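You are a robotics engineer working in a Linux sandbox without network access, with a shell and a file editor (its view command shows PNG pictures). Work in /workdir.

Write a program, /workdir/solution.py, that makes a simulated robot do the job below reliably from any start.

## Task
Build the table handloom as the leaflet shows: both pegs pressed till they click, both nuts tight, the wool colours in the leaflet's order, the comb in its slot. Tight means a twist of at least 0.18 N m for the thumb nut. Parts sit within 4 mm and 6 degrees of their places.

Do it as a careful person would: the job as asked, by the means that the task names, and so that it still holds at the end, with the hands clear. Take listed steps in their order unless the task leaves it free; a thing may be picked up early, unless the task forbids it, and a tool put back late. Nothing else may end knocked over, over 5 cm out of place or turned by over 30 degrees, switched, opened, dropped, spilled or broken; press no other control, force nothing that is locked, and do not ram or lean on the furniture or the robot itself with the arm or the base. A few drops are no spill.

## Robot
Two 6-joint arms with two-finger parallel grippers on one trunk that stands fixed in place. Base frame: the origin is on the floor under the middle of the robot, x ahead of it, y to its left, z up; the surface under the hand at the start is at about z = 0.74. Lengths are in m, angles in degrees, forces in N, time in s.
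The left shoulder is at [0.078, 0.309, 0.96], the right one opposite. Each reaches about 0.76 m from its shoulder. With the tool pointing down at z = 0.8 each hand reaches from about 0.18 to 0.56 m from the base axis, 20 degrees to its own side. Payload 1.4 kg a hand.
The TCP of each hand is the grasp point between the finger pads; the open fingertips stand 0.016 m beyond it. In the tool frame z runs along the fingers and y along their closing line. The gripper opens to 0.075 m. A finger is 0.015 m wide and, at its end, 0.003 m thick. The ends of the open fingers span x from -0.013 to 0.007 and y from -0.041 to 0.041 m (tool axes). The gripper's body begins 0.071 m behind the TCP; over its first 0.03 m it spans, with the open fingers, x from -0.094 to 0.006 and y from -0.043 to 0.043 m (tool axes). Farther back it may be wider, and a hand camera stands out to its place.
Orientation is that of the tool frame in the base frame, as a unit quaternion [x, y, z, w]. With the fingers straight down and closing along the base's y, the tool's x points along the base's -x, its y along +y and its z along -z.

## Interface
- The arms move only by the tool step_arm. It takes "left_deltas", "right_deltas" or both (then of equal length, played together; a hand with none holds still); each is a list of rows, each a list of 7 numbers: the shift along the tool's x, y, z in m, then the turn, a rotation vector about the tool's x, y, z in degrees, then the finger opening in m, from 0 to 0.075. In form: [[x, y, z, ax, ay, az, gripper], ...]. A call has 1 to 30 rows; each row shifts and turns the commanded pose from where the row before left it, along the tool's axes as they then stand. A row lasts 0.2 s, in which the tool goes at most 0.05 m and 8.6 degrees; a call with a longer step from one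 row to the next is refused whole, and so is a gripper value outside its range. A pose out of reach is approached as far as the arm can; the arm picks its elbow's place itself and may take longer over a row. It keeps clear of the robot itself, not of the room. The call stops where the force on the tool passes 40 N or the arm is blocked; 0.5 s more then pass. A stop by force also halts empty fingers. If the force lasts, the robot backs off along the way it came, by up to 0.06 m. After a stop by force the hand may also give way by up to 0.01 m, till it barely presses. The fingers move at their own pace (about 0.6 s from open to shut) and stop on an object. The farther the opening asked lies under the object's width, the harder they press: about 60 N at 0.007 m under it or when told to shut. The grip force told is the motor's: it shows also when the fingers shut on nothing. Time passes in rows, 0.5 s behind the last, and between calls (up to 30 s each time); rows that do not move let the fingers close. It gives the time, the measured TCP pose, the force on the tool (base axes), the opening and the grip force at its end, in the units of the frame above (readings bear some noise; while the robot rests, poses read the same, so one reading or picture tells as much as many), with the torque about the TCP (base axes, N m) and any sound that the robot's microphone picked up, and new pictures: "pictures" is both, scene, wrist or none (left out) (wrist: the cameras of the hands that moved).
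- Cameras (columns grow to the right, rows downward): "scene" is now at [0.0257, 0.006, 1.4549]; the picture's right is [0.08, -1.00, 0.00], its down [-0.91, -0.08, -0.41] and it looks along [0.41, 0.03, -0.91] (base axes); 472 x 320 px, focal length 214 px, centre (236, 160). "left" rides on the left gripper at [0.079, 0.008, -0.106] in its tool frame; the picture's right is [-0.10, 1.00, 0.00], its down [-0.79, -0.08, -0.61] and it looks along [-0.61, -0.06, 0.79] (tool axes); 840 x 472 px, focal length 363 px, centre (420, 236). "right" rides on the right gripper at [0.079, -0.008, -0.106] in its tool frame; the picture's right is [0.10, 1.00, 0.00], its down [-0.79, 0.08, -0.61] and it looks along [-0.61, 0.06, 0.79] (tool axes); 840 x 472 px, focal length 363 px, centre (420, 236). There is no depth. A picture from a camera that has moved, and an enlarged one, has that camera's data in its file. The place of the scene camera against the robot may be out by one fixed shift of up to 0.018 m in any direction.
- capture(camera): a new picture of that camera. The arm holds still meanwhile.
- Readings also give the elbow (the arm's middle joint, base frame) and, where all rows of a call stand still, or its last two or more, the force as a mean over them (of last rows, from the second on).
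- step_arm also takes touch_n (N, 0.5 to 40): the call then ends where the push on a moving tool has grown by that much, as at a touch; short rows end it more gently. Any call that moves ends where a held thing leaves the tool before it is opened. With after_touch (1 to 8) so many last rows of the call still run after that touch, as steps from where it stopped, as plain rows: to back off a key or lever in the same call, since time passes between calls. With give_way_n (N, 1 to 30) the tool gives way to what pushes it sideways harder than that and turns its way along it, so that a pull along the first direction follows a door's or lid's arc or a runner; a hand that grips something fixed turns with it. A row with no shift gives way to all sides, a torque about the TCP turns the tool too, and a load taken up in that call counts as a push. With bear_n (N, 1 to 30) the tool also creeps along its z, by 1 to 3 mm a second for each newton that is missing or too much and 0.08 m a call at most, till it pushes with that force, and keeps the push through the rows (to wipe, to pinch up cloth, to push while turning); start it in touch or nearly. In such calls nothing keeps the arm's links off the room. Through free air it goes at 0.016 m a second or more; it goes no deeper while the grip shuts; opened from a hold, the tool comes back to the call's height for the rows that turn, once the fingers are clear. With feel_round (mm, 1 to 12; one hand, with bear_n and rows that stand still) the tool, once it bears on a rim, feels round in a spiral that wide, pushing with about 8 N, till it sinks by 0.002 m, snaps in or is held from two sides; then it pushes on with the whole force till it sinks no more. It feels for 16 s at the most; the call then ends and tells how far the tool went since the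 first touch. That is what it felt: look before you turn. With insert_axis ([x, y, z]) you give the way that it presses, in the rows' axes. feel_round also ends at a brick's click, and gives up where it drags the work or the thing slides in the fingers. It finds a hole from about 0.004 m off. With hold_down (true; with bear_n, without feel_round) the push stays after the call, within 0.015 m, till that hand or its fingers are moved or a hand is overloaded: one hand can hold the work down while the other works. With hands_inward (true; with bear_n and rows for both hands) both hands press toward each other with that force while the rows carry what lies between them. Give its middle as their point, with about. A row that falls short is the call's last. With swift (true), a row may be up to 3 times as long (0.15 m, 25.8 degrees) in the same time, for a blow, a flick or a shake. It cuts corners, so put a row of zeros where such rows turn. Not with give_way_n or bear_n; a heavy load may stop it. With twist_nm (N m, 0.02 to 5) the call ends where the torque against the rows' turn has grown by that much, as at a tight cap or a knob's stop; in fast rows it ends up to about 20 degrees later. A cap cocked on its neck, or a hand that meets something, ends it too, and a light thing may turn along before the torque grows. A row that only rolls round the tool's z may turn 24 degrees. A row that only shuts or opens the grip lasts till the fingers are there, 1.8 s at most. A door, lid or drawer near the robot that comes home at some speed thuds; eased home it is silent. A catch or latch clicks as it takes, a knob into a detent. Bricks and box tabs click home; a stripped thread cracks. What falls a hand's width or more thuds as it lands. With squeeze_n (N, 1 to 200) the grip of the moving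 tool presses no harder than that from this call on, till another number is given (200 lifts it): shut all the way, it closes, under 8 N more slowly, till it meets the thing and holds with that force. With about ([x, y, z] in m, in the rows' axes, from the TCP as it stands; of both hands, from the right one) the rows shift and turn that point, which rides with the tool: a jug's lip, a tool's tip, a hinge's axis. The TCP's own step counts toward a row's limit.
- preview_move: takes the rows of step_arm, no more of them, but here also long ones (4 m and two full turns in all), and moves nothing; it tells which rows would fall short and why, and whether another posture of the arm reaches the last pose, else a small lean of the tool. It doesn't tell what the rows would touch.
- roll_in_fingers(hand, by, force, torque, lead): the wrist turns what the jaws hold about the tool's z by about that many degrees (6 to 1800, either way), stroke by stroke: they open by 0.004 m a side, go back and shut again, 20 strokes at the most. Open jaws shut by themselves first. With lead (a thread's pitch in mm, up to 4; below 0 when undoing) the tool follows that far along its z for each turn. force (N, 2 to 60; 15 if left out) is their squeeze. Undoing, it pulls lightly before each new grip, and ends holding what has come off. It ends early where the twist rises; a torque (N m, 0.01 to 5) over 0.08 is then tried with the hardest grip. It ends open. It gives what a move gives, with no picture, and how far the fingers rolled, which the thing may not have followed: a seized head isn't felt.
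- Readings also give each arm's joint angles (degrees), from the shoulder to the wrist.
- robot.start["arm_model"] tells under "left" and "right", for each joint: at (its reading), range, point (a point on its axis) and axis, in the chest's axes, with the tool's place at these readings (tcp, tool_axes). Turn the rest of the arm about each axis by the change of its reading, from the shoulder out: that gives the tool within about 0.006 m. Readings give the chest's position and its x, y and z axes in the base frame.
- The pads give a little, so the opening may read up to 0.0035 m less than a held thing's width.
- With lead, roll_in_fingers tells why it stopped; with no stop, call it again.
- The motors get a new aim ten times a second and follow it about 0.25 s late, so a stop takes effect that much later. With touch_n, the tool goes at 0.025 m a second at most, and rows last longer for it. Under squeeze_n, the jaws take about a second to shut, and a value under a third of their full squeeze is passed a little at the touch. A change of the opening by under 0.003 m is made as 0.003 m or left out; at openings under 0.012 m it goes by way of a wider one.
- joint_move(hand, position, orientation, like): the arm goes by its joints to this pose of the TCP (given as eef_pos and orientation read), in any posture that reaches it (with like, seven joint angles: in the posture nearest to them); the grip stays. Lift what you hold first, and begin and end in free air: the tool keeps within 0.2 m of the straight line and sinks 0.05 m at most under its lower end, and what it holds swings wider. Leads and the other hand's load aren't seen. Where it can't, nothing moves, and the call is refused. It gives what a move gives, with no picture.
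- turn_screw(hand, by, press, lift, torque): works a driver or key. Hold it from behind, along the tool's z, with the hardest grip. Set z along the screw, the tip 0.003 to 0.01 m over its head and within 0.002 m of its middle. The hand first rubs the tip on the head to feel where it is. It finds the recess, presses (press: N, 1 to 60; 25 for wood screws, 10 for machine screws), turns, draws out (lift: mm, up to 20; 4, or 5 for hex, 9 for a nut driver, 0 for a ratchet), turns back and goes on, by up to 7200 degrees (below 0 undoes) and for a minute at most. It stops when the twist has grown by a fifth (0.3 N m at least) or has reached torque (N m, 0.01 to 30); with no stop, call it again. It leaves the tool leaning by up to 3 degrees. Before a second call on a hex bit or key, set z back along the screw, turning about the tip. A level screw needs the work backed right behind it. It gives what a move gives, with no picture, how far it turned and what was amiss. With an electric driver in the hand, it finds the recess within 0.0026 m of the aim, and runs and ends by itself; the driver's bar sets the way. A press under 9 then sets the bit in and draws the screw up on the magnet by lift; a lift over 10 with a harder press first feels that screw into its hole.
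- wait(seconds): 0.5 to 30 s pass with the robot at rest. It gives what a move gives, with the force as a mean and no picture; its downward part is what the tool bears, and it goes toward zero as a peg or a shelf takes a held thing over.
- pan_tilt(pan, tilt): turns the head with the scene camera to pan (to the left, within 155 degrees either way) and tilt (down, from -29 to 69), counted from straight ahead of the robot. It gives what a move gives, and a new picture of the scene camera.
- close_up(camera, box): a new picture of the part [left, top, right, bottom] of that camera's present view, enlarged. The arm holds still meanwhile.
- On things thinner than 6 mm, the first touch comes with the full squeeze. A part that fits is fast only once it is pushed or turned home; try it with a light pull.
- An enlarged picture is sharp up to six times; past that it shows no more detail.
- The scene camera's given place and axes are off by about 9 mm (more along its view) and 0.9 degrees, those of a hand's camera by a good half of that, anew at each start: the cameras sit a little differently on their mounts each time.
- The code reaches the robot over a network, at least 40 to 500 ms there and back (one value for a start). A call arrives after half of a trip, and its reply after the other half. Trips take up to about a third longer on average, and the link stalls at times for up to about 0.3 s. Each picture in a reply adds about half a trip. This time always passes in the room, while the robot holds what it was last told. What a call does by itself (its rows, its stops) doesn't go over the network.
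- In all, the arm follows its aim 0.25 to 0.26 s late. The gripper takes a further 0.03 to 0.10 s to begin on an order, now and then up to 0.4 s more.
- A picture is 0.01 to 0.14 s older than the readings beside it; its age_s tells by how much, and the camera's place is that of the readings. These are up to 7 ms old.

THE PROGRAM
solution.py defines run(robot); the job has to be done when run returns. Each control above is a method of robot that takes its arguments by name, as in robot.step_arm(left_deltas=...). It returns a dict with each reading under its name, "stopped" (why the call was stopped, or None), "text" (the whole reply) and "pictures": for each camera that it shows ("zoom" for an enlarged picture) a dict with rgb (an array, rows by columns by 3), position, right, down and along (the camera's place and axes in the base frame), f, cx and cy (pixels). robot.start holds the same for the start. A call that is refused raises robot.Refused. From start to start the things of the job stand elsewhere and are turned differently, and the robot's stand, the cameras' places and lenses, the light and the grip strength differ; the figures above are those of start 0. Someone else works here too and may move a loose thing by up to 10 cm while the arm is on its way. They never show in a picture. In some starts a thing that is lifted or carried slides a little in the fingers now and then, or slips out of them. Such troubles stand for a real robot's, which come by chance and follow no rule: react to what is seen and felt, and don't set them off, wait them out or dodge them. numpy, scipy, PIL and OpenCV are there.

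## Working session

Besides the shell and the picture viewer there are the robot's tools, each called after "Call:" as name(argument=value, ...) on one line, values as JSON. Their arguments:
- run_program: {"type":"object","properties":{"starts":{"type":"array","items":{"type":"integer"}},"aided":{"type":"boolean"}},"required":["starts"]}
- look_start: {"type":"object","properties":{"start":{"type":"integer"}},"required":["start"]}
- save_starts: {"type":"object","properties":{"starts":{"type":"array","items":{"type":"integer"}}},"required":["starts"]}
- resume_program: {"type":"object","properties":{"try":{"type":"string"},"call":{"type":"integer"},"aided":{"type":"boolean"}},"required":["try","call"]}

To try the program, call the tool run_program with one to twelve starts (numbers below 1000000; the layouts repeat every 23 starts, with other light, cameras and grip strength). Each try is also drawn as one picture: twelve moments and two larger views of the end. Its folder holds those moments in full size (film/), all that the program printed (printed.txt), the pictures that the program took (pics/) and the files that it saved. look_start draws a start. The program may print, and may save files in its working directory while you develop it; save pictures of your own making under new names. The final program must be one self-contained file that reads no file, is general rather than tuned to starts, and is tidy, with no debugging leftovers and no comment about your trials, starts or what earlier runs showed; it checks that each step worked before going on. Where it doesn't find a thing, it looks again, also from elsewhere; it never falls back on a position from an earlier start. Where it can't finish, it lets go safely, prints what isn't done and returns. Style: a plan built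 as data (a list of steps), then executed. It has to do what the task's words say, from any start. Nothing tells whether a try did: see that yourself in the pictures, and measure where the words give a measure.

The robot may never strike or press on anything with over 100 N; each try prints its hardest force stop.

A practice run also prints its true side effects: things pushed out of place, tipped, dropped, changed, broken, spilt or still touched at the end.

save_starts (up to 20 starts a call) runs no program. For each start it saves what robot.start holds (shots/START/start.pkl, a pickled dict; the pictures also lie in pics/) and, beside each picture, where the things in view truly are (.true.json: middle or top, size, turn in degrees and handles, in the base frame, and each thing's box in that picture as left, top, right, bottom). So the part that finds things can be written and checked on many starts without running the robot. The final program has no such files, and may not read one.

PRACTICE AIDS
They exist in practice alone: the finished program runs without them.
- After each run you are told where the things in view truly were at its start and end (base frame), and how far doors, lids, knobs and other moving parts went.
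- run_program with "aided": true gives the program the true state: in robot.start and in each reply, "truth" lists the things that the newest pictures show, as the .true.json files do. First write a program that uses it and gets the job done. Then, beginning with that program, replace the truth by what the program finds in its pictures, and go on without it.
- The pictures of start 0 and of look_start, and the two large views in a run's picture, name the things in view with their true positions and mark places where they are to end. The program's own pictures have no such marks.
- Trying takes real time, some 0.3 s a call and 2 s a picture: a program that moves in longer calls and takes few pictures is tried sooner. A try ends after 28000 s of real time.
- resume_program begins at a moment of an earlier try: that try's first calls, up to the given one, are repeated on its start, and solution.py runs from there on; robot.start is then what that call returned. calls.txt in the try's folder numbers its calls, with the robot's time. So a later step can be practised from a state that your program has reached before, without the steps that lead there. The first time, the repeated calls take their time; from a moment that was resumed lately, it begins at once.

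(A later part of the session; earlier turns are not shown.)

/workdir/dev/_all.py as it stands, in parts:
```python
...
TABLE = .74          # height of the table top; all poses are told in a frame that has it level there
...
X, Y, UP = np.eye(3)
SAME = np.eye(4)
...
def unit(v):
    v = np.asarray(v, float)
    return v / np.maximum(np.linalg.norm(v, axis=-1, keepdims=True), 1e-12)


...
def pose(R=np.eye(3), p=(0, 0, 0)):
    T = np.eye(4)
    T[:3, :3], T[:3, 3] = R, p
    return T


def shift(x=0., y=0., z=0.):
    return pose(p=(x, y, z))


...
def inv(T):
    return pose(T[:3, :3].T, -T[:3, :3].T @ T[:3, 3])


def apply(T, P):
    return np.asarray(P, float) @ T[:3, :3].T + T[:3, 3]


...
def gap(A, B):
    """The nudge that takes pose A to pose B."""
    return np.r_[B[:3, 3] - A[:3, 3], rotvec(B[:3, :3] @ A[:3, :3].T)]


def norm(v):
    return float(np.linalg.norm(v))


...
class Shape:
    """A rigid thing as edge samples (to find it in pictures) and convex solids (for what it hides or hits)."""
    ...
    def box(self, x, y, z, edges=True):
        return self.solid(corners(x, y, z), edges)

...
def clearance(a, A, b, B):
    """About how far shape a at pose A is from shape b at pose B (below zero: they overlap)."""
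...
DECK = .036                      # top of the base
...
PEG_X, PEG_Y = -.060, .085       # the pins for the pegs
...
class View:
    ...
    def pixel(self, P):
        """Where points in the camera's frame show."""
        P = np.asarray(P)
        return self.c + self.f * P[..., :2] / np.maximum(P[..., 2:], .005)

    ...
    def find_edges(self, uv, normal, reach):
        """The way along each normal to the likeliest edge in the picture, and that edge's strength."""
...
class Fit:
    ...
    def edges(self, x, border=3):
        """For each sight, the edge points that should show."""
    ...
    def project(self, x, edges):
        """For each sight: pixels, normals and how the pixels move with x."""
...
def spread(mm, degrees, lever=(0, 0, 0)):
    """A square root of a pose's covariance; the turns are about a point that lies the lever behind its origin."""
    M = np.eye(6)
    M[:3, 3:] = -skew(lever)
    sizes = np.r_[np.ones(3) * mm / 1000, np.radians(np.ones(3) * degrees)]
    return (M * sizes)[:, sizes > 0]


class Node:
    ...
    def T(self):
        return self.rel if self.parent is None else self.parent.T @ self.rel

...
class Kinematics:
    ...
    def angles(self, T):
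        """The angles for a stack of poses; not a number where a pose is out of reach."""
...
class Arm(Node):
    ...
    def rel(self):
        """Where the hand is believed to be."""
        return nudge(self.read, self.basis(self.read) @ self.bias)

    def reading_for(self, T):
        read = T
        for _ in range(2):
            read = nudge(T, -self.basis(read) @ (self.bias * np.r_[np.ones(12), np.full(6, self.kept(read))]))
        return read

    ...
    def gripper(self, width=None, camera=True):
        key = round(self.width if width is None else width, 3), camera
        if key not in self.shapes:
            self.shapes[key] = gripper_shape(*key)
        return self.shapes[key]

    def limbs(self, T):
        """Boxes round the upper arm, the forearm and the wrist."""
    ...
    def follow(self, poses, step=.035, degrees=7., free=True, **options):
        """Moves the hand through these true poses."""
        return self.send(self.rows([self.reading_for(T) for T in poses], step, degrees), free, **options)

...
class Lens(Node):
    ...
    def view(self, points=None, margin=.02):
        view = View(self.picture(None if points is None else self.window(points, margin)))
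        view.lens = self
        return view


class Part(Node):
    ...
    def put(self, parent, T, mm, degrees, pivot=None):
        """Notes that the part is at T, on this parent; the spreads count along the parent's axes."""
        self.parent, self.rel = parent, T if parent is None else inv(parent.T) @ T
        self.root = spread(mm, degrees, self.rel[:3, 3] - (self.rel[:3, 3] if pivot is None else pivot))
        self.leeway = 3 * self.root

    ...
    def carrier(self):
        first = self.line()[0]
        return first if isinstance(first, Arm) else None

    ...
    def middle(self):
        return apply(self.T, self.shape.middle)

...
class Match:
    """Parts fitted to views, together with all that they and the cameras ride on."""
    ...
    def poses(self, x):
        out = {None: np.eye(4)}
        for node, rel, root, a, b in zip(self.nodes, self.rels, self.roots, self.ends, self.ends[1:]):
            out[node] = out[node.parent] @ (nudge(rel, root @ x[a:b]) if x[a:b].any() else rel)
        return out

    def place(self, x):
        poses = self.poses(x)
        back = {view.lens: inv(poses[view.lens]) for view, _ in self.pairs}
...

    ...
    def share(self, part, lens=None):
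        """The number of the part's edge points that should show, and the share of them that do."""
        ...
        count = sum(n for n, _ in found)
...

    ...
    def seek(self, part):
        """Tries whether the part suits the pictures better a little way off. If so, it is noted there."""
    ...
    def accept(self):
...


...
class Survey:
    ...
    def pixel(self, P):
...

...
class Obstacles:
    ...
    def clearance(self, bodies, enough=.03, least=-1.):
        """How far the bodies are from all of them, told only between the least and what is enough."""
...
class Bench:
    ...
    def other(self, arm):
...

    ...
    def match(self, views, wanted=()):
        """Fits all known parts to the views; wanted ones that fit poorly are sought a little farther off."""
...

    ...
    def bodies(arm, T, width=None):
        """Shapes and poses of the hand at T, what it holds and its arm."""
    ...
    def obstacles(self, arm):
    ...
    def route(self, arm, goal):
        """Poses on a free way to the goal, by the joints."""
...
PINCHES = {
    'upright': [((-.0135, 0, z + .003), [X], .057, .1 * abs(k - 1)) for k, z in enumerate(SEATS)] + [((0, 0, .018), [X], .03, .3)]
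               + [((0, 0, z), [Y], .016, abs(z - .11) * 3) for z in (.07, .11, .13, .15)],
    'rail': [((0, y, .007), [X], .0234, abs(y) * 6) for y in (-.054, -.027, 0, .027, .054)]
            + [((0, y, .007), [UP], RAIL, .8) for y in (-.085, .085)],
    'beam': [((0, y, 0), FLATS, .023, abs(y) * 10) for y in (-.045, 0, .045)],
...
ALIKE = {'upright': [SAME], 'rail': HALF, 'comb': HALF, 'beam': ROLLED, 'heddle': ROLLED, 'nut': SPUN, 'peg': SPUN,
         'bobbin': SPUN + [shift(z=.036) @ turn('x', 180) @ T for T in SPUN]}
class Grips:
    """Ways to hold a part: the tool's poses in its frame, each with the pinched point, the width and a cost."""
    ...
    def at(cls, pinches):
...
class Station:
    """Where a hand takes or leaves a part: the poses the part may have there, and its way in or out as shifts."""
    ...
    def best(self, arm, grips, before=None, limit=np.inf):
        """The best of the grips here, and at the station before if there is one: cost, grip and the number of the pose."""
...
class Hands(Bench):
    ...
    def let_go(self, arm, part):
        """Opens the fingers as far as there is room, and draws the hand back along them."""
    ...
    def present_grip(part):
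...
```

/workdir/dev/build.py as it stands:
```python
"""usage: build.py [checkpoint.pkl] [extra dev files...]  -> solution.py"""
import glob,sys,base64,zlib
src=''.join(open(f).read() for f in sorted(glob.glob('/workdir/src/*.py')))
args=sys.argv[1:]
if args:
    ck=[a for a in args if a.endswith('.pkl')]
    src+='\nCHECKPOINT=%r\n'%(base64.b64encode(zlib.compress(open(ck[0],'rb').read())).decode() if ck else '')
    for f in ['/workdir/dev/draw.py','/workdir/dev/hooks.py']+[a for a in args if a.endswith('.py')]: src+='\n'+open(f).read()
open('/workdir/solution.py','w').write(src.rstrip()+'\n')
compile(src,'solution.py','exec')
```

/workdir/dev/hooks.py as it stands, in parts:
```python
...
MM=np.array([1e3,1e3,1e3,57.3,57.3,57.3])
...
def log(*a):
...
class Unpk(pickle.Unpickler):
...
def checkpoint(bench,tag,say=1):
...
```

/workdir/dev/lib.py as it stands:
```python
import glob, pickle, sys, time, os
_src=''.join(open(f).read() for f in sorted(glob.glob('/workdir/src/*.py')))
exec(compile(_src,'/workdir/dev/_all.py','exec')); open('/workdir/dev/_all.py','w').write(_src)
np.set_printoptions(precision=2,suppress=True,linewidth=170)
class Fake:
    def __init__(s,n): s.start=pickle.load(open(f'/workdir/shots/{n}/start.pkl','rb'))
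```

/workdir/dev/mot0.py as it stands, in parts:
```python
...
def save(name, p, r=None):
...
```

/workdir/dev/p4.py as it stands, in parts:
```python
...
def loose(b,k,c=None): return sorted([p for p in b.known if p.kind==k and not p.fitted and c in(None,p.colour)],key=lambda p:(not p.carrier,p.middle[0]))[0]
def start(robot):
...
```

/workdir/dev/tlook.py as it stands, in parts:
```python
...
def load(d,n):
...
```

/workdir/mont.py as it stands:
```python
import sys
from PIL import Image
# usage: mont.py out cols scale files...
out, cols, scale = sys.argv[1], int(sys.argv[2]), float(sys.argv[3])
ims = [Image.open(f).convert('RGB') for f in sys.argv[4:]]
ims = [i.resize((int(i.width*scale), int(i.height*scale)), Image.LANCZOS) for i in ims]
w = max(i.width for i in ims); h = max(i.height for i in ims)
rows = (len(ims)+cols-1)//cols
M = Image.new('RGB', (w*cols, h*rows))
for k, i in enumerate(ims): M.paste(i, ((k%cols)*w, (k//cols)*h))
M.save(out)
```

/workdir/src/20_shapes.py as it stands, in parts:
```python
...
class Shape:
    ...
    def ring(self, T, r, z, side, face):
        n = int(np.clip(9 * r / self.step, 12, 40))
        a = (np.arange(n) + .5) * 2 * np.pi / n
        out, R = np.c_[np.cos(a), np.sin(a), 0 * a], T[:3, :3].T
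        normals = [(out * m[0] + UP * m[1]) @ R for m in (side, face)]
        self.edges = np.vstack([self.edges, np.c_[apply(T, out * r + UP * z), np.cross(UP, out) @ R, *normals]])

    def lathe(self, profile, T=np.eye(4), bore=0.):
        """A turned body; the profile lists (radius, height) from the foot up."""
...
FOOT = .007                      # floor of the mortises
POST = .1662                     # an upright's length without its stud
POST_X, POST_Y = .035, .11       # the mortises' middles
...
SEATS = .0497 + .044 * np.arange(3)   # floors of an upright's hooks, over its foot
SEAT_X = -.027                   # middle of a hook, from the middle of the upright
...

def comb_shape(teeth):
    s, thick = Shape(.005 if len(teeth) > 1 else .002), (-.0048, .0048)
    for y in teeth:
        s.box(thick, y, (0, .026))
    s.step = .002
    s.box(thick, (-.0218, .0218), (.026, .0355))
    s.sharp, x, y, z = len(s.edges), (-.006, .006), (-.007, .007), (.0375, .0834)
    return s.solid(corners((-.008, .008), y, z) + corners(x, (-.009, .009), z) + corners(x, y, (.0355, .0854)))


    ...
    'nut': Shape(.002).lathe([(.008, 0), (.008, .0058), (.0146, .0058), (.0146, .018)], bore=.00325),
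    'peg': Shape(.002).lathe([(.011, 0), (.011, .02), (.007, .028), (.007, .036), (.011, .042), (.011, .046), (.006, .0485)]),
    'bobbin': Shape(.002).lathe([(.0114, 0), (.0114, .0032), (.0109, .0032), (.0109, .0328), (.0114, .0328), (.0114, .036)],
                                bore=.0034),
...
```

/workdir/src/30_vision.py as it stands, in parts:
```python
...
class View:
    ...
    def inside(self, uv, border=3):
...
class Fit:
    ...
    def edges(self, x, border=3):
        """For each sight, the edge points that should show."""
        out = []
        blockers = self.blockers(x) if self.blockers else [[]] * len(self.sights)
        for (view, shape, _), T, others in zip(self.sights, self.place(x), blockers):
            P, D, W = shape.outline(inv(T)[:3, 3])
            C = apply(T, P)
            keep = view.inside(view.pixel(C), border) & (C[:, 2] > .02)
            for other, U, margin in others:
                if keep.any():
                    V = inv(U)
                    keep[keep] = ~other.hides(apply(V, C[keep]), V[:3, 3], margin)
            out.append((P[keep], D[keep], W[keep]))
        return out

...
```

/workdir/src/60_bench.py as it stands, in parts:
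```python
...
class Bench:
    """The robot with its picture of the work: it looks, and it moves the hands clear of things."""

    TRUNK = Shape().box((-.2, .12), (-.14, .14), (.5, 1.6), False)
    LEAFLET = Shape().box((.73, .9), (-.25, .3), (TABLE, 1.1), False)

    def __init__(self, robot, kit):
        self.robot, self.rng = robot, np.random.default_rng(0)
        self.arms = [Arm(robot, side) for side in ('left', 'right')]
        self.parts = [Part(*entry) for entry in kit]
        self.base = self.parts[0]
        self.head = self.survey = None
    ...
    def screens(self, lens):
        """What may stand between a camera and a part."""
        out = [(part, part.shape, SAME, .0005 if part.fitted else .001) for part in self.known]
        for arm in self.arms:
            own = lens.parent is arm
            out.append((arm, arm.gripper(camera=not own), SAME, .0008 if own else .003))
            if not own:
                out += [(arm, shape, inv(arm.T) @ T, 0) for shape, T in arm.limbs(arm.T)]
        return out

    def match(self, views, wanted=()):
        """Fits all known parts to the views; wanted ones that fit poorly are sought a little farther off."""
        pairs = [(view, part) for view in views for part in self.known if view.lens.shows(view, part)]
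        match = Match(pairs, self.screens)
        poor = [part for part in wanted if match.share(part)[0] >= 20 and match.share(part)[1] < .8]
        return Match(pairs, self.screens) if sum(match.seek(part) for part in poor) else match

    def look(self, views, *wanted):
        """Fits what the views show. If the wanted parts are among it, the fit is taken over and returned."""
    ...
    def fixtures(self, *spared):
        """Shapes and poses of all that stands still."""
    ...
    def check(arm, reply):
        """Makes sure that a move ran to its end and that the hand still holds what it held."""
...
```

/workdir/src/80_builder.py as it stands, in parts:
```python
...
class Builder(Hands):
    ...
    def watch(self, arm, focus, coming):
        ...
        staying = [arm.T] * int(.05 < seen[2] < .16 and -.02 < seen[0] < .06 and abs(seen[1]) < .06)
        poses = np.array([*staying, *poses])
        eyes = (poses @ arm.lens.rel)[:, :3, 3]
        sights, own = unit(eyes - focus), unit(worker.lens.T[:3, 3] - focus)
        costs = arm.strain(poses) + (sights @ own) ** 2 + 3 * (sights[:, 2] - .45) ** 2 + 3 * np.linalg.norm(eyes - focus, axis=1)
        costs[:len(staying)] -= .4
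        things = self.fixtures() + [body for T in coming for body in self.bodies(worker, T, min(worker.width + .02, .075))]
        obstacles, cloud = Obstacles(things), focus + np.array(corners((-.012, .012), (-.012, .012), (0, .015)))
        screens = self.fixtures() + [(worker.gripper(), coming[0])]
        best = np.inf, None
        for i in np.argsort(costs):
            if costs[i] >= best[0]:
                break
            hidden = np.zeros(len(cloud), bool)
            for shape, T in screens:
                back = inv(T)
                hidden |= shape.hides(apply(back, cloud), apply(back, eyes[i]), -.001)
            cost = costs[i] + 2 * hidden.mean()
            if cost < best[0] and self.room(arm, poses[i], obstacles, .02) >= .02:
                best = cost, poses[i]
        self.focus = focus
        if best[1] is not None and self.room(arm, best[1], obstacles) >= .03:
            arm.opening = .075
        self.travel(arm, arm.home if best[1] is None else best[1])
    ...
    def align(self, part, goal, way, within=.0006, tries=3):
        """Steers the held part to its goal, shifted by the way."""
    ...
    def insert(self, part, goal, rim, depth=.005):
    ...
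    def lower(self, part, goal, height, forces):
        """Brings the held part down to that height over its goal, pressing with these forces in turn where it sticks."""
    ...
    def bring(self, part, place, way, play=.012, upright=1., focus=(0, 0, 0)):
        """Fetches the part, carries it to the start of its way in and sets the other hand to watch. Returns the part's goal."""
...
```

Call:
resume_program(try="019_start0", call=203, aided=true)

```text
start 0: the program ran to its end; ended at 367 s after 14 calls; force stops 0; side effects: loom peg1 is still touched; picture: runs/020_start0/film.png
truly, at the start (base frame, m): loom base middle [0.548, 0.055, 0.767], turned -99.0 degrees; warp beam middle [0.501, -0.165, 0.757], turned -1.0 degrees; red heddle rod middle [0.501, -0.212, 0.754], turned -1.0 degrees; warp beam middle [0.5, -0.258, 0.757], turned -1.0 degrees; loom upright middle [0.547, 0.465, 0.754], turned -93.0 degrees; loom upright middle [0.537, 0.377, 0.754], turned -93.0 degrees; bobbin rail middle [0.489, 0.286, 0.766], turned -7.0 degrees; red wool bobbin middle [0.604, -0.314, 0.764], turned -91.0 degrees; blue wool bobbin middle [0.444, -0.311, 0.764], turned -91.0 degrees; cream wool bobbin middle [0.523, -0.373, 0.764], turned -91.0 degrees; green wool bobbin middle [0.603, -0.374, 0.764], turned -91.0 degrees; yellow wool bobbin middle [0.443, -0.372, 0.764], turned -91.0 degrees; black wool bobbin middle [0.524, -0.312, 0.764], turned -91.0 degrees; small beating comb middle [0.371, 0.392, 0.755], turned 173.0 degrees; warping peg middle [0.364, -0.31, 0.77], turned -91.0 degrees; thumb nut middle [0.369, 0.496, 0.755], turned -97.0 degrees
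truly, at the end (base frame, m): loom base middle [0.368, 0.021, 0.767], turned -92.0 degrees; warp beam middle [0.501, -0.165, 0.757], turned -1.0 degrees; red heddle rod middle [0.501, -0.212, 0.754], turned -1.0 degrees; warp beam middle [0.5, -0.258, 0.757], turned -1.0 degrees; loom upright middle [0.386, -0.09, 0.843], turned -92.0 degrees; loom upright middle [0.393, 0.13, 0.843], turned -92.0 degrees; bobbin rail middle [0.489, 0.286, 0.766], turned -7.0 degrees; red wool bobbin middle [0.604, -0.314, 0.764], turned -91.0 degrees; blue wool bobbin middle [0.444, -0.311, 0.764], turned -91.0 degrees; cream wool bobbin middle [0.523, -0.373, 0.764], turned -91.0 degrees; green wool bobbin middle [0.603, -0.374, 0.764], turned -91.0 degrees; yellow wool bobbin middle [0.443, -0.372, 0.764], turned -91.0 degrees; black wool bobbin middle [0.524, -0.312, 0.764], turned -91.0 degrees; small beating comb middle [0.371, 0.392, 0.755], turned 173.0 degrees; warping peg middle [0.364, -0.31, 0.77], turned -91.0 degrees; thumb nut middle [0.369, 0.496, 0.755], turned -97.0 degrees
upright=10)
  File "solution.py", line 1696, in bring
    self.travel(arm, shift(z=.01) @ coming[0])
    ~~~~~~~~~~~^^^^^^^^^^^^^^^^^^^^^^^^^^^^^^^
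  File "solution.py", line 1241, in travel
    raise Trouble(f'the {arm.side} hand has no free way')
<run_path>.Trouble: the right hand has no free way
```

```bash
cd /workdir && ./lg 020 | head -8; ls runs/020_start0/ck*; cat >> dev/tlook.py <<'EOF'
def ck(f):
    n,b=Unpk(open(glob.glob(f)[0],'rb')).load(); b.grips={kind: Grips.at(p) for kind,p in PINCHES.items()}; return b
def why(b,arm,T,lim=.025):
    ob=b.obstacles(arm); names=[p.name for p in b.known if not p.carrier]+['trunk','leaflet']+['other%d'%i for i in range(9)]
    for j,(shape,U) in enumerate(b.bodies(arm,T)):
        print('   body',j,'height %.3f'%(apply(U,shape.skin)[:,2].min()-TABLE),[(names[i],float(round(clearance(shape,U,*e),3))) for i,e in enumerate(ob.entries) if clearance(shape,U,*e)<lim])
EOF
cat > dev/tr.py <<'EOF'
__name__='x'; exec(open('/workdir/dev/tlook.py').read()); exec(open('/workdir/dev/p4.py').read())
b=ck(sorted(glob.glob('runs/020_start0/ck_*'))[-1])
p=loose(b,'peg'); place=b.base.T@shift(PEG_X,PEG_Y,DECK)
st=Station(b,p,[place@T for T in ALIKE['peg']],[(0,0,.03)],.012,10)
arm=p.carrier; c,_,k=st.best(arm,b.present_grip(p)); print(c,k)
goal=shift(z=.04)@st.poses[k]@inv(p.rel)
np.set_printoptions(precision=3)
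print(arm.T); print(goal); print(np.degrees(arm.kin.angles(np.array([arm.read,goal]))))
b.other(arm).read=b.other(arm).reading_for(b.other(arm).home)
why(b,arm,arm.T); why(b,arm,goal)
t=time.time(); r=b.route(arm,goal); print(r is None,time.time()-t)
EOF
python dev/tr.py
```

```text
[207] look 207 ['right'] OK | r:peg=85/0.96
[209] look 209 ['right'] OK | r:peg=87/0.94
[215] look 215 ['right'] OK | r:peg=61/0.82
[217] Traceback (most recent call last):
  File "solution.py", line 1836, in run
    peg(b,1); peg(b,-1)
    ~~~^^^^^
  File "solution.py", line 1827, in peg
runs/020_start0/ck_207_look.pkl
runs/020_start0/ck_209_look.pkl
runs/020_start0/ck_215_look.pkl
0.09873447061395964 16
[[-0.004  1.    -0.013  0.374]
 [ 1.     0.004  0.005 -0.373]
 [ 0.005 -0.013 -1.     0.811]
 [ 0.     0.     0.     1.   ]]
[[ 0.851 -0.525 -0.001  0.322]
 [-0.525 -0.851 -0.002  0.105]
 [ 0.     0.002 -1.     0.841]
 [ 0.     0.     0.     1.   ]]
[[-21.679  25.516 114.369  44.088   4.157  67.285]
 [ 62.365  54.198  57.237  68.676   0.005 -85.943]]
   body 0 height 0.056 []
   body 1 height 0.047 [('peg', 0.013)]
   body 2 height 0.277 []
   body 3 height 0.271 []
   body 4 height 0.197 []
   body 0 height 0.085 [('upright', 0.022)]
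   body 1 height 0.076 [('base', 0.022), ('upright', 0.022)]
   body 2 height 0.301 [('trunk', 0.009)]
   body 3 height 0.301 []
   body 4 height 0.227 []
True 3.346108913421631
```

```bash
cd /workdir && python - <<'EOF'
s=open('src/60_bench.py').read()
s=s.replace("TRUNK = Shape().box((-.2, .12), (-.14, .14), (.5, 1.6), False)","TRUNK = Shape().box((-.2, .08), (-.07, .07), (.5, 1.6), False).box((-.2, .14), (-.45, .45), (.5, .9), False)")
open('src/60_bench.py','w').write(s)
EOF
python dev/tr.py | tail -3;  python dev/build.py runs/019_start0/ck_203_upright.pkl dev/p4.py dev/p5.py
```

```text
   body 3 height 0.301 []
   body 4 height 0.227 []
False 3.103665828704834
```

Call:
resume_program(try="019_start0", call=203, aided=true)

```text
start 0: the program ran to its end; ended at 526 s after 146 calls; force stops 0; side effects: none; picture: runs/021_start0/film.png
truly, at the start (base frame, m): loom base middle [0.548, 0.055, 0.767], turned -99.0 degrees; warp beam middle [0.501, -0.165, 0.757], turned -1.0 degrees; red heddle rod middle [0.501, -0.212, 0.754], turned -1.0 degrees; warp beam middle [0.5, -0.258, 0.757], turned -1.0 degrees; loom upright middle [0.547, 0.465, 0.754], turned -93.0 degrees; loom upright middle [0.537, 0.377, 0.754], turned -93.0 degrees; bobbin rail middle [0.489, 0.286, 0.766], turned -7.0 degrees; red wool bobbin middle [0.604, -0.314, 0.764], turned -91.0 degrees; blue wool bobbin middle [0.444, -0.311, 0.764], turned -91.0 degrees; cream wool bobbin middle [0.523, -0.373, 0.764], turned -91.0 degrees; green wool bobbin middle [0.603, -0.374, 0.764], turned -91.0 degrees; yellow wool bobbin middle [0.443, -0.372, 0.764], turned -91.0 degrees; black wool bobbin middle [0.524, -0.312, 0.764], turned -91.0 degrees; small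 beating comb middle [0.371, 0.392, 0.755], turned 173.0 degrees; warping peg middle [0.364, -0.31, 0.77], turned -91.0 degrees; thumb nut middle [0.369, 0.496, 0.755], turned -97.0 degrees
truly, at the end (base frame, m): loom base middle [0.368, 0.021, 0.767], turned -92.0 degrees; warp beam middle [0.501, -0.165, 0.757], turned -1.0 degrees; red heddle rod middle [0.501, -0.212, 0.754], turned -1.0 degrees; warp beam middle [0.5, -0.258, 0.757], turned -1.0 degrees; loom upright middle [0.386, -0.09, 0.843], turned -92.0 degrees; loom upright middle [0.393, 0.13, 0.843], turned -92.0 degrees; bobbin rail middle [0.489, 0.286, 0.766], turned -7.0 degrees; red wool bobbin middle [0.604, -0.314, 0.764], turned -91.0 degrees; blue wool bobbin middle [0.444, -0.311, 0.764], turned -91.0 degrees; cream wool bobbin middle [0.523, -0.373, 0.764], turned -91.0 degrees; green wool bobbin middle [0.603, -0.374, 0.764], turned -91.0 degrees; yellow wool bobbin middle [0.443, -0.372, 0.764], turned -91.0 degrees; black wool bobbin middle [0.524, -0.312, 0.764], turned -91.0 degrees; warping peg middle [0.305, -0.062, 0.801], turned 73.0 degrees; warping peg middle [0.311, 0.108, 0.8], turned 147.0 degrees; right loom tray middle [0.49, -0.275, 0.747], turned -91.0 degrees
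```

```bash
cd /workdir && ./lg 021 215 | head -70
```

```text
[215] look 215 ['right'] OK | r:peg=60/0.75
[222] === checkpoint pegheld real 39s cpu 10s
[225] look 225 ['left', 'right', 'scene'] OK | l:base=292/0.74 l:peg=23/0.78 r:base=118/0.97 r:peg=62/0.76
[229] look 229 ['left', 'right', 'scene'] OK | l:base=297/0.74 l:peg=18/1.00 r:base=88/0.97 r:peg=62/0.77
[232] look 232 ['left', 'right', 'scene'] OK | l:base=294/0.75 l:peg=18/1.00 r:base=87/0.97 r:peg=62/0.76
[239] look 239 ['left', 'right', 'scene'] OK | l:base=280/0.72 l:peg=18/1.00 r:base=86/0.99 r:peg=62/0.74
[244] look 244 ['left', 'right', 'scene'] OK | l:base=271/0.73 l:peg=18/1.00 r:base=84/0.99 r:peg=62/0.77
[248] look 248 ['left', 'right', 'scene'] OK | l:base=288/0.75 l:peg=18/1.00 r:base=83/0.99 r:peg=62/0.77
[252] look 252 ['left', 'right', 'scene'] OK | l:base=269/0.72 l:peg=17/1.00 r:base=78/1.00 r:peg=62/0.77
[252]       enter [ 0.4  1.  15.7  0.1  0.1  0.1] 0.6
[256] look 256 ['left', 'right', 'scene'] OK | l:base=274/0.73 l:peg=16/1.00 r:base=76/0.99 r:peg=62/0.76
[256]       enter [-0.1  0.1 13.8  0.   0.1  0.1] 1.2
[261] look 261 ['left', 'right', 'scene'] OK | l:base=261/0.69 l:peg=16/1.00 r:base=75/0.99 r:peg=62/0.77
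[261]       lower [-0.   0.2 11.7 -0.1  0.1 -0.2] 3 [-0.5  1.   4.1]
[265] look 265 ['left', 'right', 'scene'] OK | l:base=247/0.69 l:peg=16/1.00 r:base=76/0.97 r:peg=62/0.74
[265]       lower [-0.1  0.2  5.8 -0.1  0.  -0.2] 6 [-1.3 -1.5  6.2]
[269] look 269 ['left', 'right', 'scene'] OK | l:base=239/0.69 l:peg=18/1.00 r:base=76/0.99 r:peg=62/0.77
[269]       lower [-0.1  0.3  4.1 -0.  -0.1 -0.1] 10 [ 0.3  0.8 13.7]
[270]   call 270 step_arm {} | heard: snap
[273] look 273 ['left', 'right', 'scene'] OK | l:base=214/0.63 r:base=76/1.00 r:peg=50/0.74
[273]       lower [ 4.5 -2.1 -5.6 -5.3 -9.9  0.1] 15 [ 0.2  0.4 17. ]
[279] look 279 ['left', 'right', 'scene'] OK | l:base=266/0.74 l:peg=90/0.64 r:base=78/0.97 r:comb=83/0.65 r:peg=81/0.78
[279] peg [ 4.9 -2.3 -0.5 -3.3 -5.8 -0.7]
[279] === checkpoint peg real 84s cpu 18s
[283] look 283 ['right'] OK | r:peg=85/0.98
[285] look 285 ['right'] OK | r:peg=88/0.93
[291] look 291 ['right'] OK | r:peg=58/0.83
[294] === checkpoint pegheld real 105s cpu 21s
[297] look 297 ['left', 'right', 'scene'] OK | l:base=161/0.92 l:peg=21/1.00 r:base=116/0.93 r:peg=58/0.79 s:base=61/0.93
[301] look 301 ['left', 'right', 'scene'] OK | l:base=148/0.92 l:peg=18/1.00 r:base=85/0.98 r:peg=58/0.81 s:base=59/0.95
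[304] look 304 ['left', 'right', 'scene'] OK | l:base=148/0.91 l:peg=18/1.00 r:base=85/0.96 r:peg=58/0.83 s:base=59/0.93
[313] look 313 ['left', 'right', 'scene'] OK | l:base=134/0.93 l:peg=18/1.00 r:base=74/0.88 r:peg=57/0.79 s:base=57/0.93
[318] look 318 ['left', 'right', 'scene'] OK | l:base=132/0.92 l:peg=18/1.00 r:base=74/0.88 r:peg=58/0.81 s:base=55/0.93
[322] look 322 ['left', 'right', 'scene'] OK | l:base=122/0.91 l:peg=18/1.00 r:base=66/0.85 r:peg=58/0.83 s:base=51/0.90
[322]       enter [-0.4  0.7 15.1 -0.1 -0.1  0.1] 0.6
[326] look 326 ['left', 'right', 'scene'] OK | l:base=119/0.87 l:peg=18/1.00 r:base=64/0.94 r:peg=58/0.83 s:base=50/0.90
[326]       enter [-0.6  0.2 14.2 -0.1 -0.2  0.1] 1.2
[331] look 331 ['left', 'right', 'scene'] OK | l:base=102/0.89 l:peg=18/1.00 r:base=65/0.86 r:peg=57/0.81 s:base=48/0.90
[331]       lower [ 0.   0.  11.  -0.2 -0.4  0.1] 3 [-0.5 -0.2  4.4]
[335] look 335 ['left', 'right', 'scene'] OK | l:base=76/0.91 l:peg=18/1.00 r:base=66/0.83 r:peg=58/0.84 s:base=45/0.91
[335]       lower [-0.  -0.2  6.3 -0.3 -0.2  0.2] 6 [ 0.8 -0.5  5.4]
[339] look 339 ['left', 'right', 'scene'] OK | l:base=75/0.92 l:peg=18/1.00 r:base=67/0.90 r:peg=58/0.86 s:base=42/0.88
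[339]       lower [-0.  -0.2  4.4 -0.2 -0.3  0.2] 10 [ 0.1  0.5 11.3]
[340]   call 340 step_arm {} | heard: snap
[343] look 343 ['left', 'right', 'scene'] OK | l:base=74/0.93 r:base=83/0.83 r:peg=39/0.72 s:base=40/0.88
[343]       lower [  1.8  -7.6  -9.  -17.2  -5.2   0.4] 15 [-0.3  2.1 18. ]
[349] look 349 ['left', 'right', 'scene'] OK | l:base=106/0.93 l:peg=73/0.44 r:base=119/0.94 r:peg=80/0.64 s:base=55/0.91
[349] peg [  2.5  -6.9  -7.6 -17.7  -5.4   0.3]
[349] === checkpoint peg real 150s cpu 28s
```

```bash
cd /workdir && python mont.py v/a.jpg 1 .75 runs/021_start0/o339.jpg runs/021_start0/o343.jpg runs/021_start0/o273.jpg; grep -E '^\[(339|343|269|273)\]' runs/021_start0/log.txt | cut -c1-250
```

```text
[269] look 269 ['left', 'right', 'scene'] OK | l:base=239/0.69 l:peg=18/1.00 r:base=76/0.99 r:peg=62/0.77
[269]       left[-0.   0.1 -0.1 -0.   0.  -0. ] right[-0.   0.2  1.   0.  -0.1  0.1] base[-0.  -0.1 -0.1 -0.   0.  -0. ] peg[-0.1 -0.   0.1 -0.   0.1  0. ]
[269]       lower [-0.1  0.3  4.1 -0.  -0.1 -0.1] 10 [ 0.3  0.8 13.7]
[273] look 273 ['left', 'right', 'scene'] OK | l:base=214/0.63 r:base=76/1.00 r:peg=50/0.74
[273]       left[ 0.2  0.1 -0.2 -0.1 -0.  -0. ] right[ 0.1  0.6  0.7  0.2 -0.1 -0.1] base[ 0.2 -0.2 -0.  -0.   0.   0. ] peg[ 5.1 -0.5  5.3  0.8 10.9 -0. ]
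[273]       lower [ 4.5 -2.1 -5.6 -5.3 -9.9  0.1] 15 [ 0.2  0.4 17. ]
[339] look 339 ['left', 'right', 'scene'] OK | l:base=75/0.92 l:peg=18/1.00 r:base=67/0.90 r:peg=58/0.86 s:base=42/0.88
[339]       left[-0.1 -0.5  0.1  0.  -0.   0. ] right[ 0.6 -0.1  0.6  0.1 -0.1 -0. ] base[ 0.  -0.1  0.  -0.   0.  -0. ] peg[ 0.   0.  -0.  -0.1 -0.   0. ]
[339]       lower [-0.  -0.2  4.4 -0.2 -0.3  0.2] 10 [ 0.1  0.5 11.3]
[343] look 343 ['left', 'right', 'scene'] OK | l:base=74/0.93 r:base=83/0.83 r:peg=39/0.72 s:base=40/0.88
[343]       left[ 0.  -0.4 -0.2  0.  -0.   0. ] right[ 0.2  0.5  0.5  0.  -0.1 -0. ] base[ 0.1  0.   0.  -0.   0.   0. ] peg[ 7.4  0.1  9.   0.9 17.6 -0.3]
[343]       lower [  1.8  -7.6  -9.  -17.2  -5.2   0.4] 15 [-0.3  2.1 18. ]
```

View /workdir/v/a.jpg

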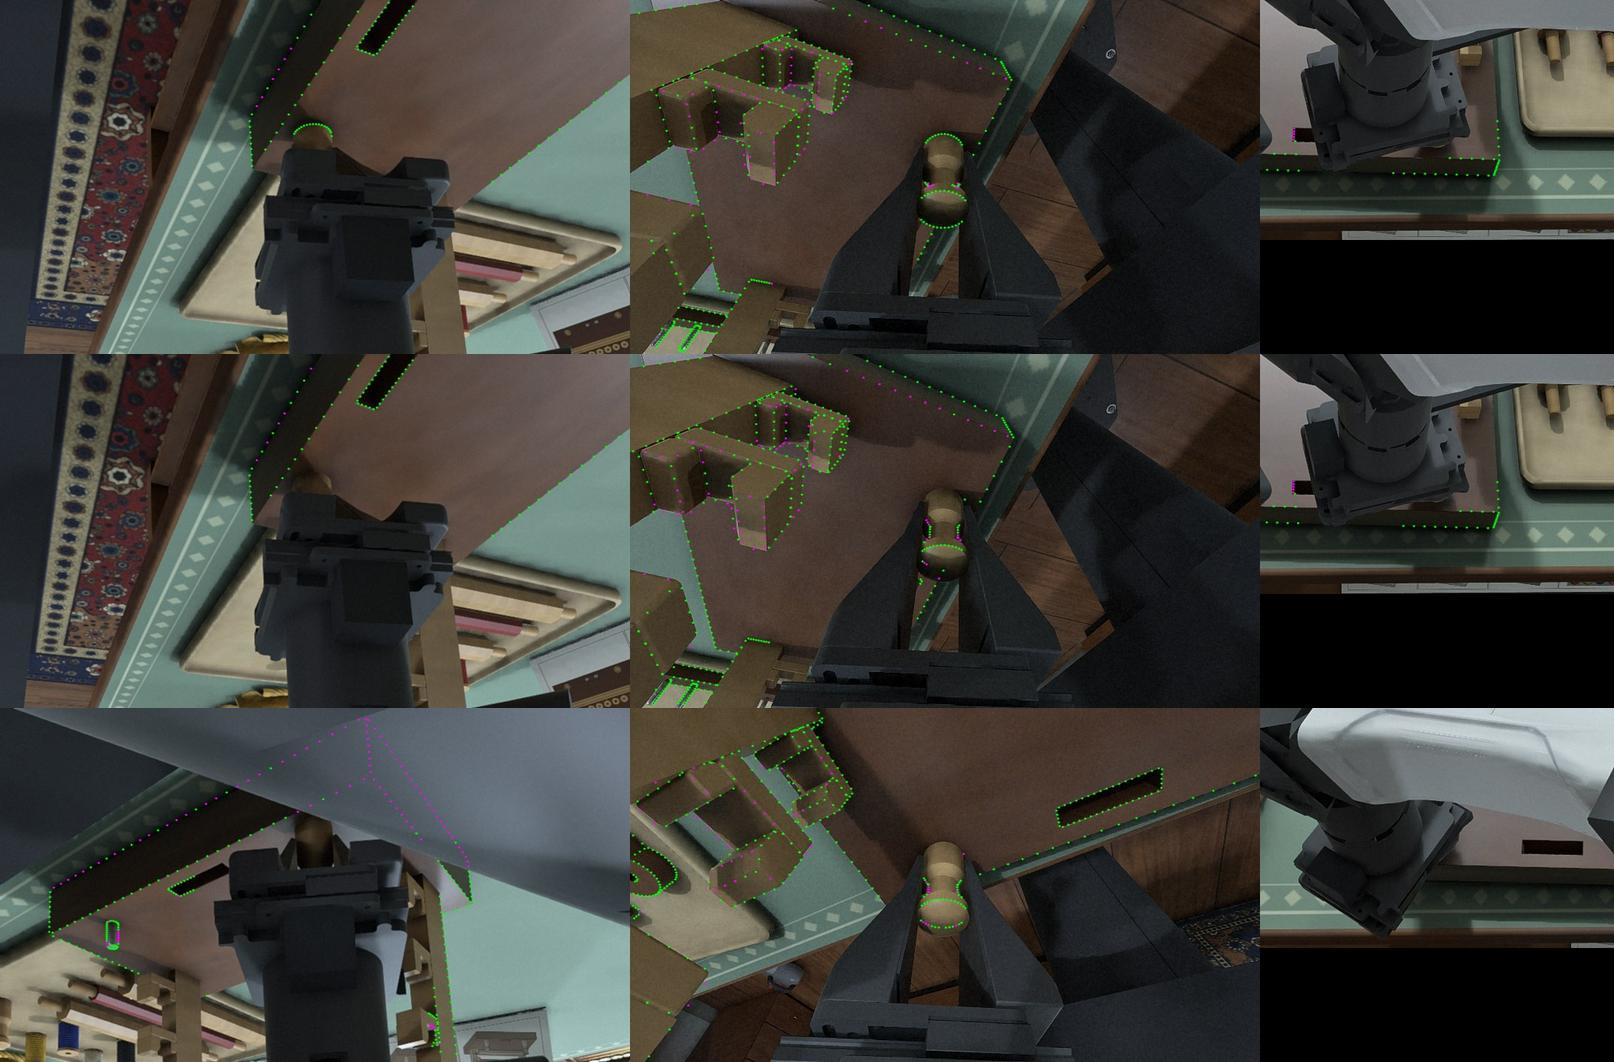

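```bash
cd /workdir && cat > dev/tz.py <<'EOF'
"""tz.py run call kind [scale]: enlarged overlay round a part in each view"""
__name__='x'; exec(open('/workdir/dev/tlook.py').read())
from PIL import Image
out=[]
for spec in sys.argv[2:]:
    d,n=spec.split(':')
    b,views=load(glob.glob('runs/'+d+'*')[0],int(n)); m=b.match(views)
    poses=m.poses(m.x)
    for (v,p),q,(uv,normal,_) in zip(m.pairs,m.quality,m.fit.project(m.x,m.fit.edges(m.x))):
        if p.name.startswith(sys.argv[1]) and q[0]>=15:
            lo=np.maximum(uv.min(0)-15,0).astype(int); hi=(uv.max(0)+15).astype(int)
            crop=v.rgb[lo[1]:hi[1],lo[0]:hi[0]]; k=min(480/crop.shape[0],600/crop.shape[1])
            im=cv2.resize(np.clip(crop*(120/max(crop.mean(),60))**.8,0,255).astype(np.uint8),None,fx=k,fy=k,interpolation=cv2.INTER_CUBIC)
            dd,s=v.find_edges(uv,normal,2)
            for u,ok in zip(uv,(np.abs(dd)<1.2)&(s>.015)):
                cv2.circle(im,tuple(int(round(((a+.5)*k-.5)*8)) for a in u-lo),10,(0,255,0) if ok else (255,0,255),-1,cv2.LINE_AA,3)
            print(spec,v.lens.name,p.name,q); out.append(np.pad(im,((0,482-im.shape[0]),(0,4),(0,0))))
Image.fromarray(np.hstack(out)[:,:1800]).save('v/a.jpg',quality=90)
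EOF
python dev/tz.py peg 021:207 021:209 021:269 021:279
```

```text
021:207 right peg (60, 0.9833333333333333)
021:207 right peg (85, 0.9764705882352941)
021:209 right peg (63, 0.9841269841269841)
021:209 right peg (87, 0.9770114942528736)
021:269 left peg (18, 1.0)
021:269 right peg (62, 0.7741935483870968)
021:279 left peg (86, 0.5232558139534884)
021:279 right peg (85, 0.6823529411764706)
```

View /workdir/v/a.jpg

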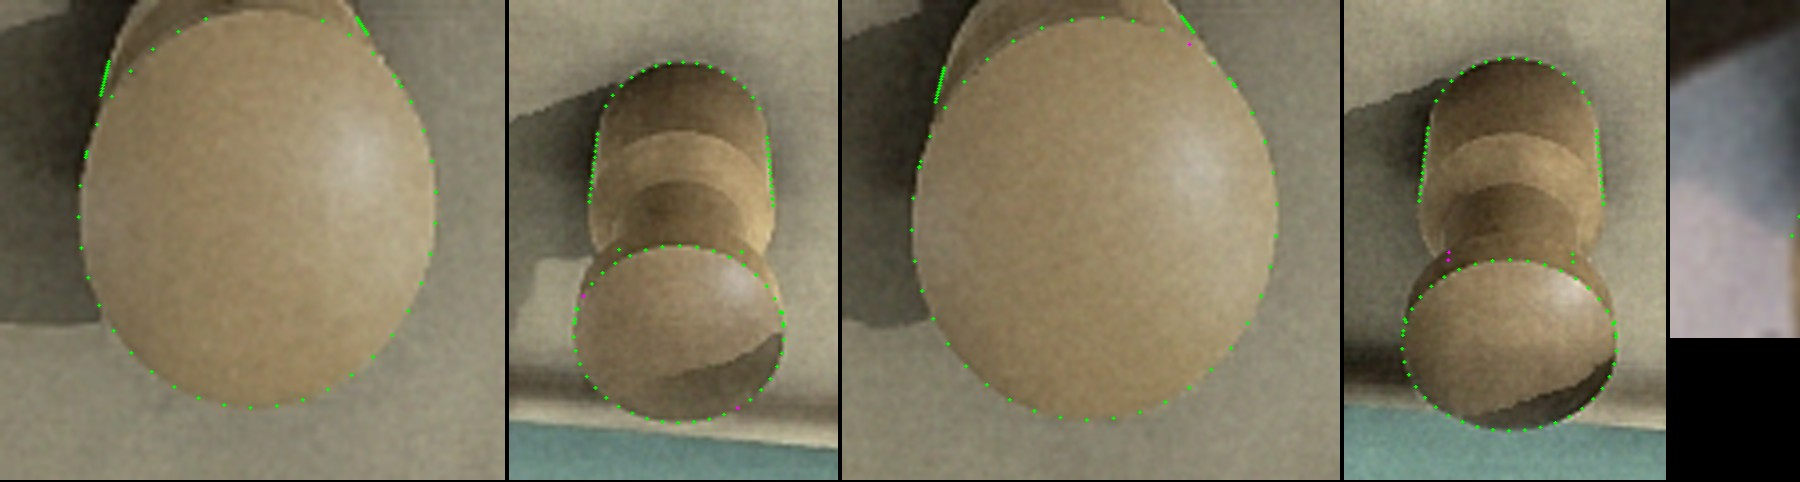

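```bash
cd /workdir && cat > dev/t.py <<'EOF'
__name__='x'; exec(open('/workdir/dev/tlook.py').read())
from PIL import Image
out=[]
def show(v,T,prof,k=5):
    P=apply(inv(v.lens.T)@T,[(r*np.cos(a),r*np.sin(a),z) for r,z in prof for a in np.arange(36)*np.pi/18]); uv=v.pixel(P)
    lo=np.maximum(uv.min(0)-10,0).astype(int); hi=(uv.max(0)+10).astype(int); crop=v.rgb[lo[1]:hi[1],lo[0]:hi[0]]; k=560/crop.shape[0]
    im=cv2.resize(np.clip(crop*(120/max(crop.mean(),50))**.9,0,255).astype(np.uint8),None,fx=k,fy=k,interpolation=cv2.INTER_CUBIC)
    for u in uv: cv2.circle(im,tuple(int(round(((a+.5)*k-.5)*8)) for a in u-lo),7,(0,255,0),-1,cv2.LINE_AA,3)
    out.append(np.pad(im,((0,562-im.shape[0]),(0,4),(0,0))))
prof=[(.011, 0), (.011, .02), (.007, .028), (.007, .036), (.011, .042), (.011, .046), (.006, .0485)]
for n,k in ((279,1),(349,-1)):
    b,views=load('runs/021_start0',n)
    p=[p for p in b.known if p.kind=='peg' and p.fitted and p.rel[1,3]*k>0][0]; p.rel=shift(PEG_X,k*PEG_Y,DECK); p.root=spread(.2,.2)
    m=b.match(views).accept()
    for v in views[:2]: show(v,p.T,prof)
Image.fromarray(np.hstack(out)[:,:1800]).save('v/a.jpg',quality=90)
EOF
python dev/t.py
```

```text
(no output)
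```

View /workdir/v/a.jpg

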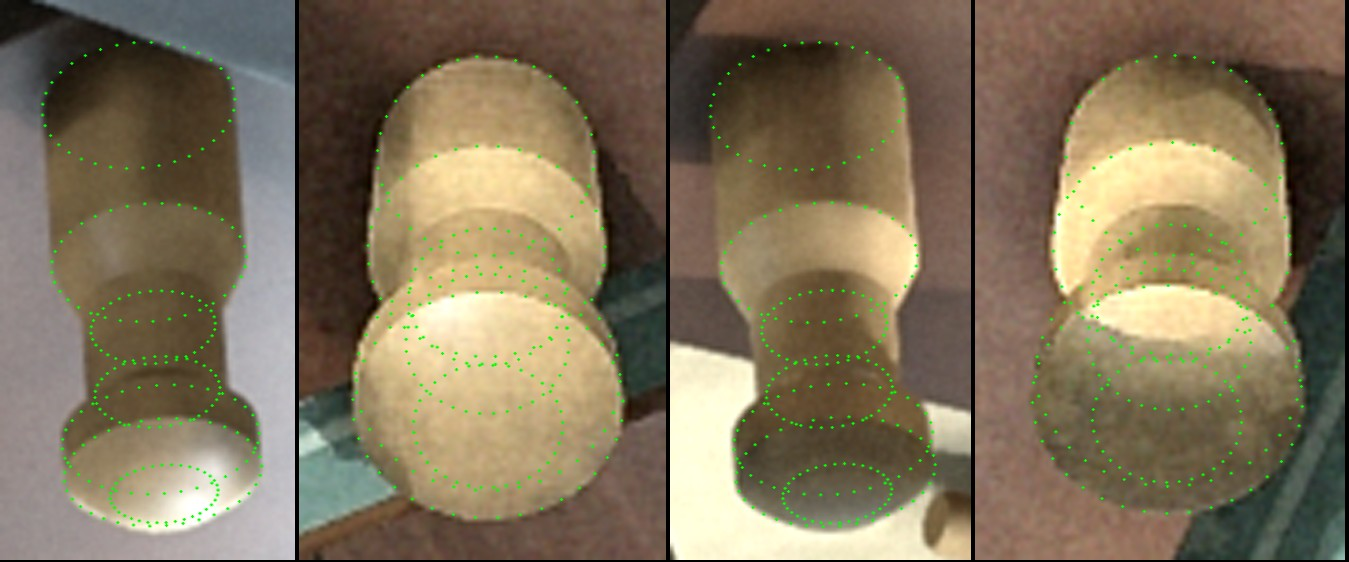

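```bash
cd /workdir && python - <<'EOF'
s=open('src/20_shapes.py').read()
s=s.replace("""        self.edges = np.vstack([self.edges, np.c_[apply(T, out * r + UP * z), np.cross(UP, out) @ R, *normals]])
""","""        self.edges = np.vstack([self.edges, np.c_[apply(T, out * r + UP * z), np.cross(UP, out) @ R, *normals]])
        return self
""")
s=s.replace("""    'peg': Shape(.002).lathe([(.011, 0), (.011, .02), (.007, .028), (.007, .036), (.011, .042), (.011, .046), (.006, .0485)]),
""","""    'peg': peg_shape(),
""")
s=s.replace("""def comb_shape(teeth):""","""def peg_shape():
    s = Shape(.002).lathe([(.011, 0), (.011, .02), (.0077, .026), (.0077, .038), (.011, .042), (.011, .046), (.006, .049)])
    return s.ring(SAME, .011, .02, (1, 0), (.88, .48)).ring(SAME, .0077, .026, (1, 0), (1, 0))


def comb_shape(teeth):""")
open('src/20_shapes.py','w').write(s)

s=open('src/30_vision.py').read()
s=s.replace("""            keep = view.inside(view.pixel(C), border) & (C[:, 2] > .02)
""","""            keep = view.inside(view.pixel(C), border) & (C[:, 2] > .02)
            C -= .003 * unit(C)   # what a part rests on does not hide it
""")
open('src/30_vision.py','w').write(s)

s=open('src/60_bench.py').read()
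s=s.replace("""            if not own:
                out += [(arm, shape, inv(arm.T) @ T, 0) for shape, T in arm.limbs(arm.T)]
""","""            out += [(arm, shape, inv(arm.T) @ T, 0) for shape, T in arm.limbs(arm.T)[:2 if own else 4]]
""")
s=s.replace("""        poor = [part for part in wanted if match.share(part)[0] >= 20 and match.share(part)[1] < .8]
        return Match(pairs, self.screens) if sum(match.seek(part) for part in poor) else match
""","""        for part in wanted:
            (count, share), rel = match.share(part), part.rel
            if count >= 20 and share < .8 and match.seek(part):
                second = Match(pairs, self.screens)
                if second.share(part)[1] > share + .08 and np.prod(second.share(part)) > count * share:
                    match = second
                else:
                    part.rel = rel
        return match
""")
open('src/60_bench.py','w').write(s)

s=open('src/80_builder.py').read()
s=s.replace("""        screens = self.fixtures() + [(worker.gripper(), coming[0])]
""","""        screens = self.fixtures() + [(worker.gripper(), coming[-2])] + worker.limbs(coming[-2])
""")
s=s.replace("""            for shape, T in screens:
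                back = inv(T)""","""            for shape, T in screens + arm.limbs(poses[i])[:2]:
                back = inv(T)""")
open('src/80_builder.py','w').write(s)
EOF
cat > dev/p5.py <<'EOF'
def release(b,p,parent,goal):
    arm=p.carrier; p.put(parent,p.T,.5,.6); p.fitted=True
    b.let_go(arm,p)
    b.look(b.views(p),p); log(p.name,'left at',gap(goal(),p.T)*MM)
    checkpoint(b,p.kind)
def upright(b,k):
    p=loose(b,'upright')
    goal=b.bring(p,lambda:b.base.T@shift(POST_X,k*POST_Y,FOOT),[(0,0,.04)])
    b.insert(p,goal,DECK-FOOT)
    assert b.lower(p,goal,0,(2,4,7))
    release(b,p,b.base,goal)
def peg(b,k):
    p=loose(b,'peg')
    goal=b.bring(p,lambda:b.base.T@shift(PEG_X,k*PEG_Y,DECK),[(0,0,.03)],upright=10)
    b.insert(p,goal,.018)
    b.lower(p,goal,0,(4,8,14,20,28))
    release(b,p,b.base,goal)
def span(b,point):
    left,right=(apply(u.T,point) for u in sorted([p for p in b.known if p.kind=='upright'],key=lambda p:-p.middle[1]))
    y=unit(left-right); x=unit(np.cross(y,UP))
    log('      span',norm(left-right)*1000)
    return pose(np.c_[x,y,np.cross(x,y)],(left+right)/2)
def rod(b,kind,level):
    p=loose(b,kind); R=b.base.T[:3,:3]
    way=[R@(-.04,0,.02),R@(0,0,.02)]
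    goal=b.bring(p,lambda:span(b,(SEAT_X,0,SEATS[level]+.005)),way,focus=(0,.1,0))
    log('aligned',b.align(p,goal,way[0],.001,2)*MM)
    b.check(p.carrier,p.carrier.follow([shift(*way[1])@goal()@inv(p.rel)],.008,2.))
    log('aligned',b.align(p,goal,UP*.017)*MM)
    assert b.lower(p,goal,0,(1,2,3))
    release(b,p,b.base,goal)
def rail(b):
    p=loose(b,'rail')
    goal=b.bring(p,lambda:span(b,(0,0,POST)),[(0,0,.04)],focus=(0,.11,0))
    checkpoint(b,'railheld')
    b.insert(p,goal,.026)
    assert b.lower(p,goal,0,(2,4,7))
    release(b,p,b.base,goal)
def run(robot):
    try:
        b=start(robot)
        for p in b.known:
            if p.kind=='peg': p.rel=shift(PEG_X,np.sign(p.rel[1,3])*PEG_Y,DECK)
        rod(b,'beam',0); rod(b,'heddle',1); rod(b,'beam',2); rail(b)
    except Exception:
        log(traceback.format_exc()); print(traceback.format_exc()[-100:])
EOF
python dev/tz.py peg 021:269 021:273 021:343;  python dev/build.py runs/021_start0/ck_349_peg.pkl dev/p4.py dev/p5.py
```

```text
021:269 right peg (83, 0.9036144578313253)
021:273 right peg (83, 0.891566265060241)
021:343 left peg (17, 0.9411764705882353)
021:343 right peg (80, 0.8625)
```

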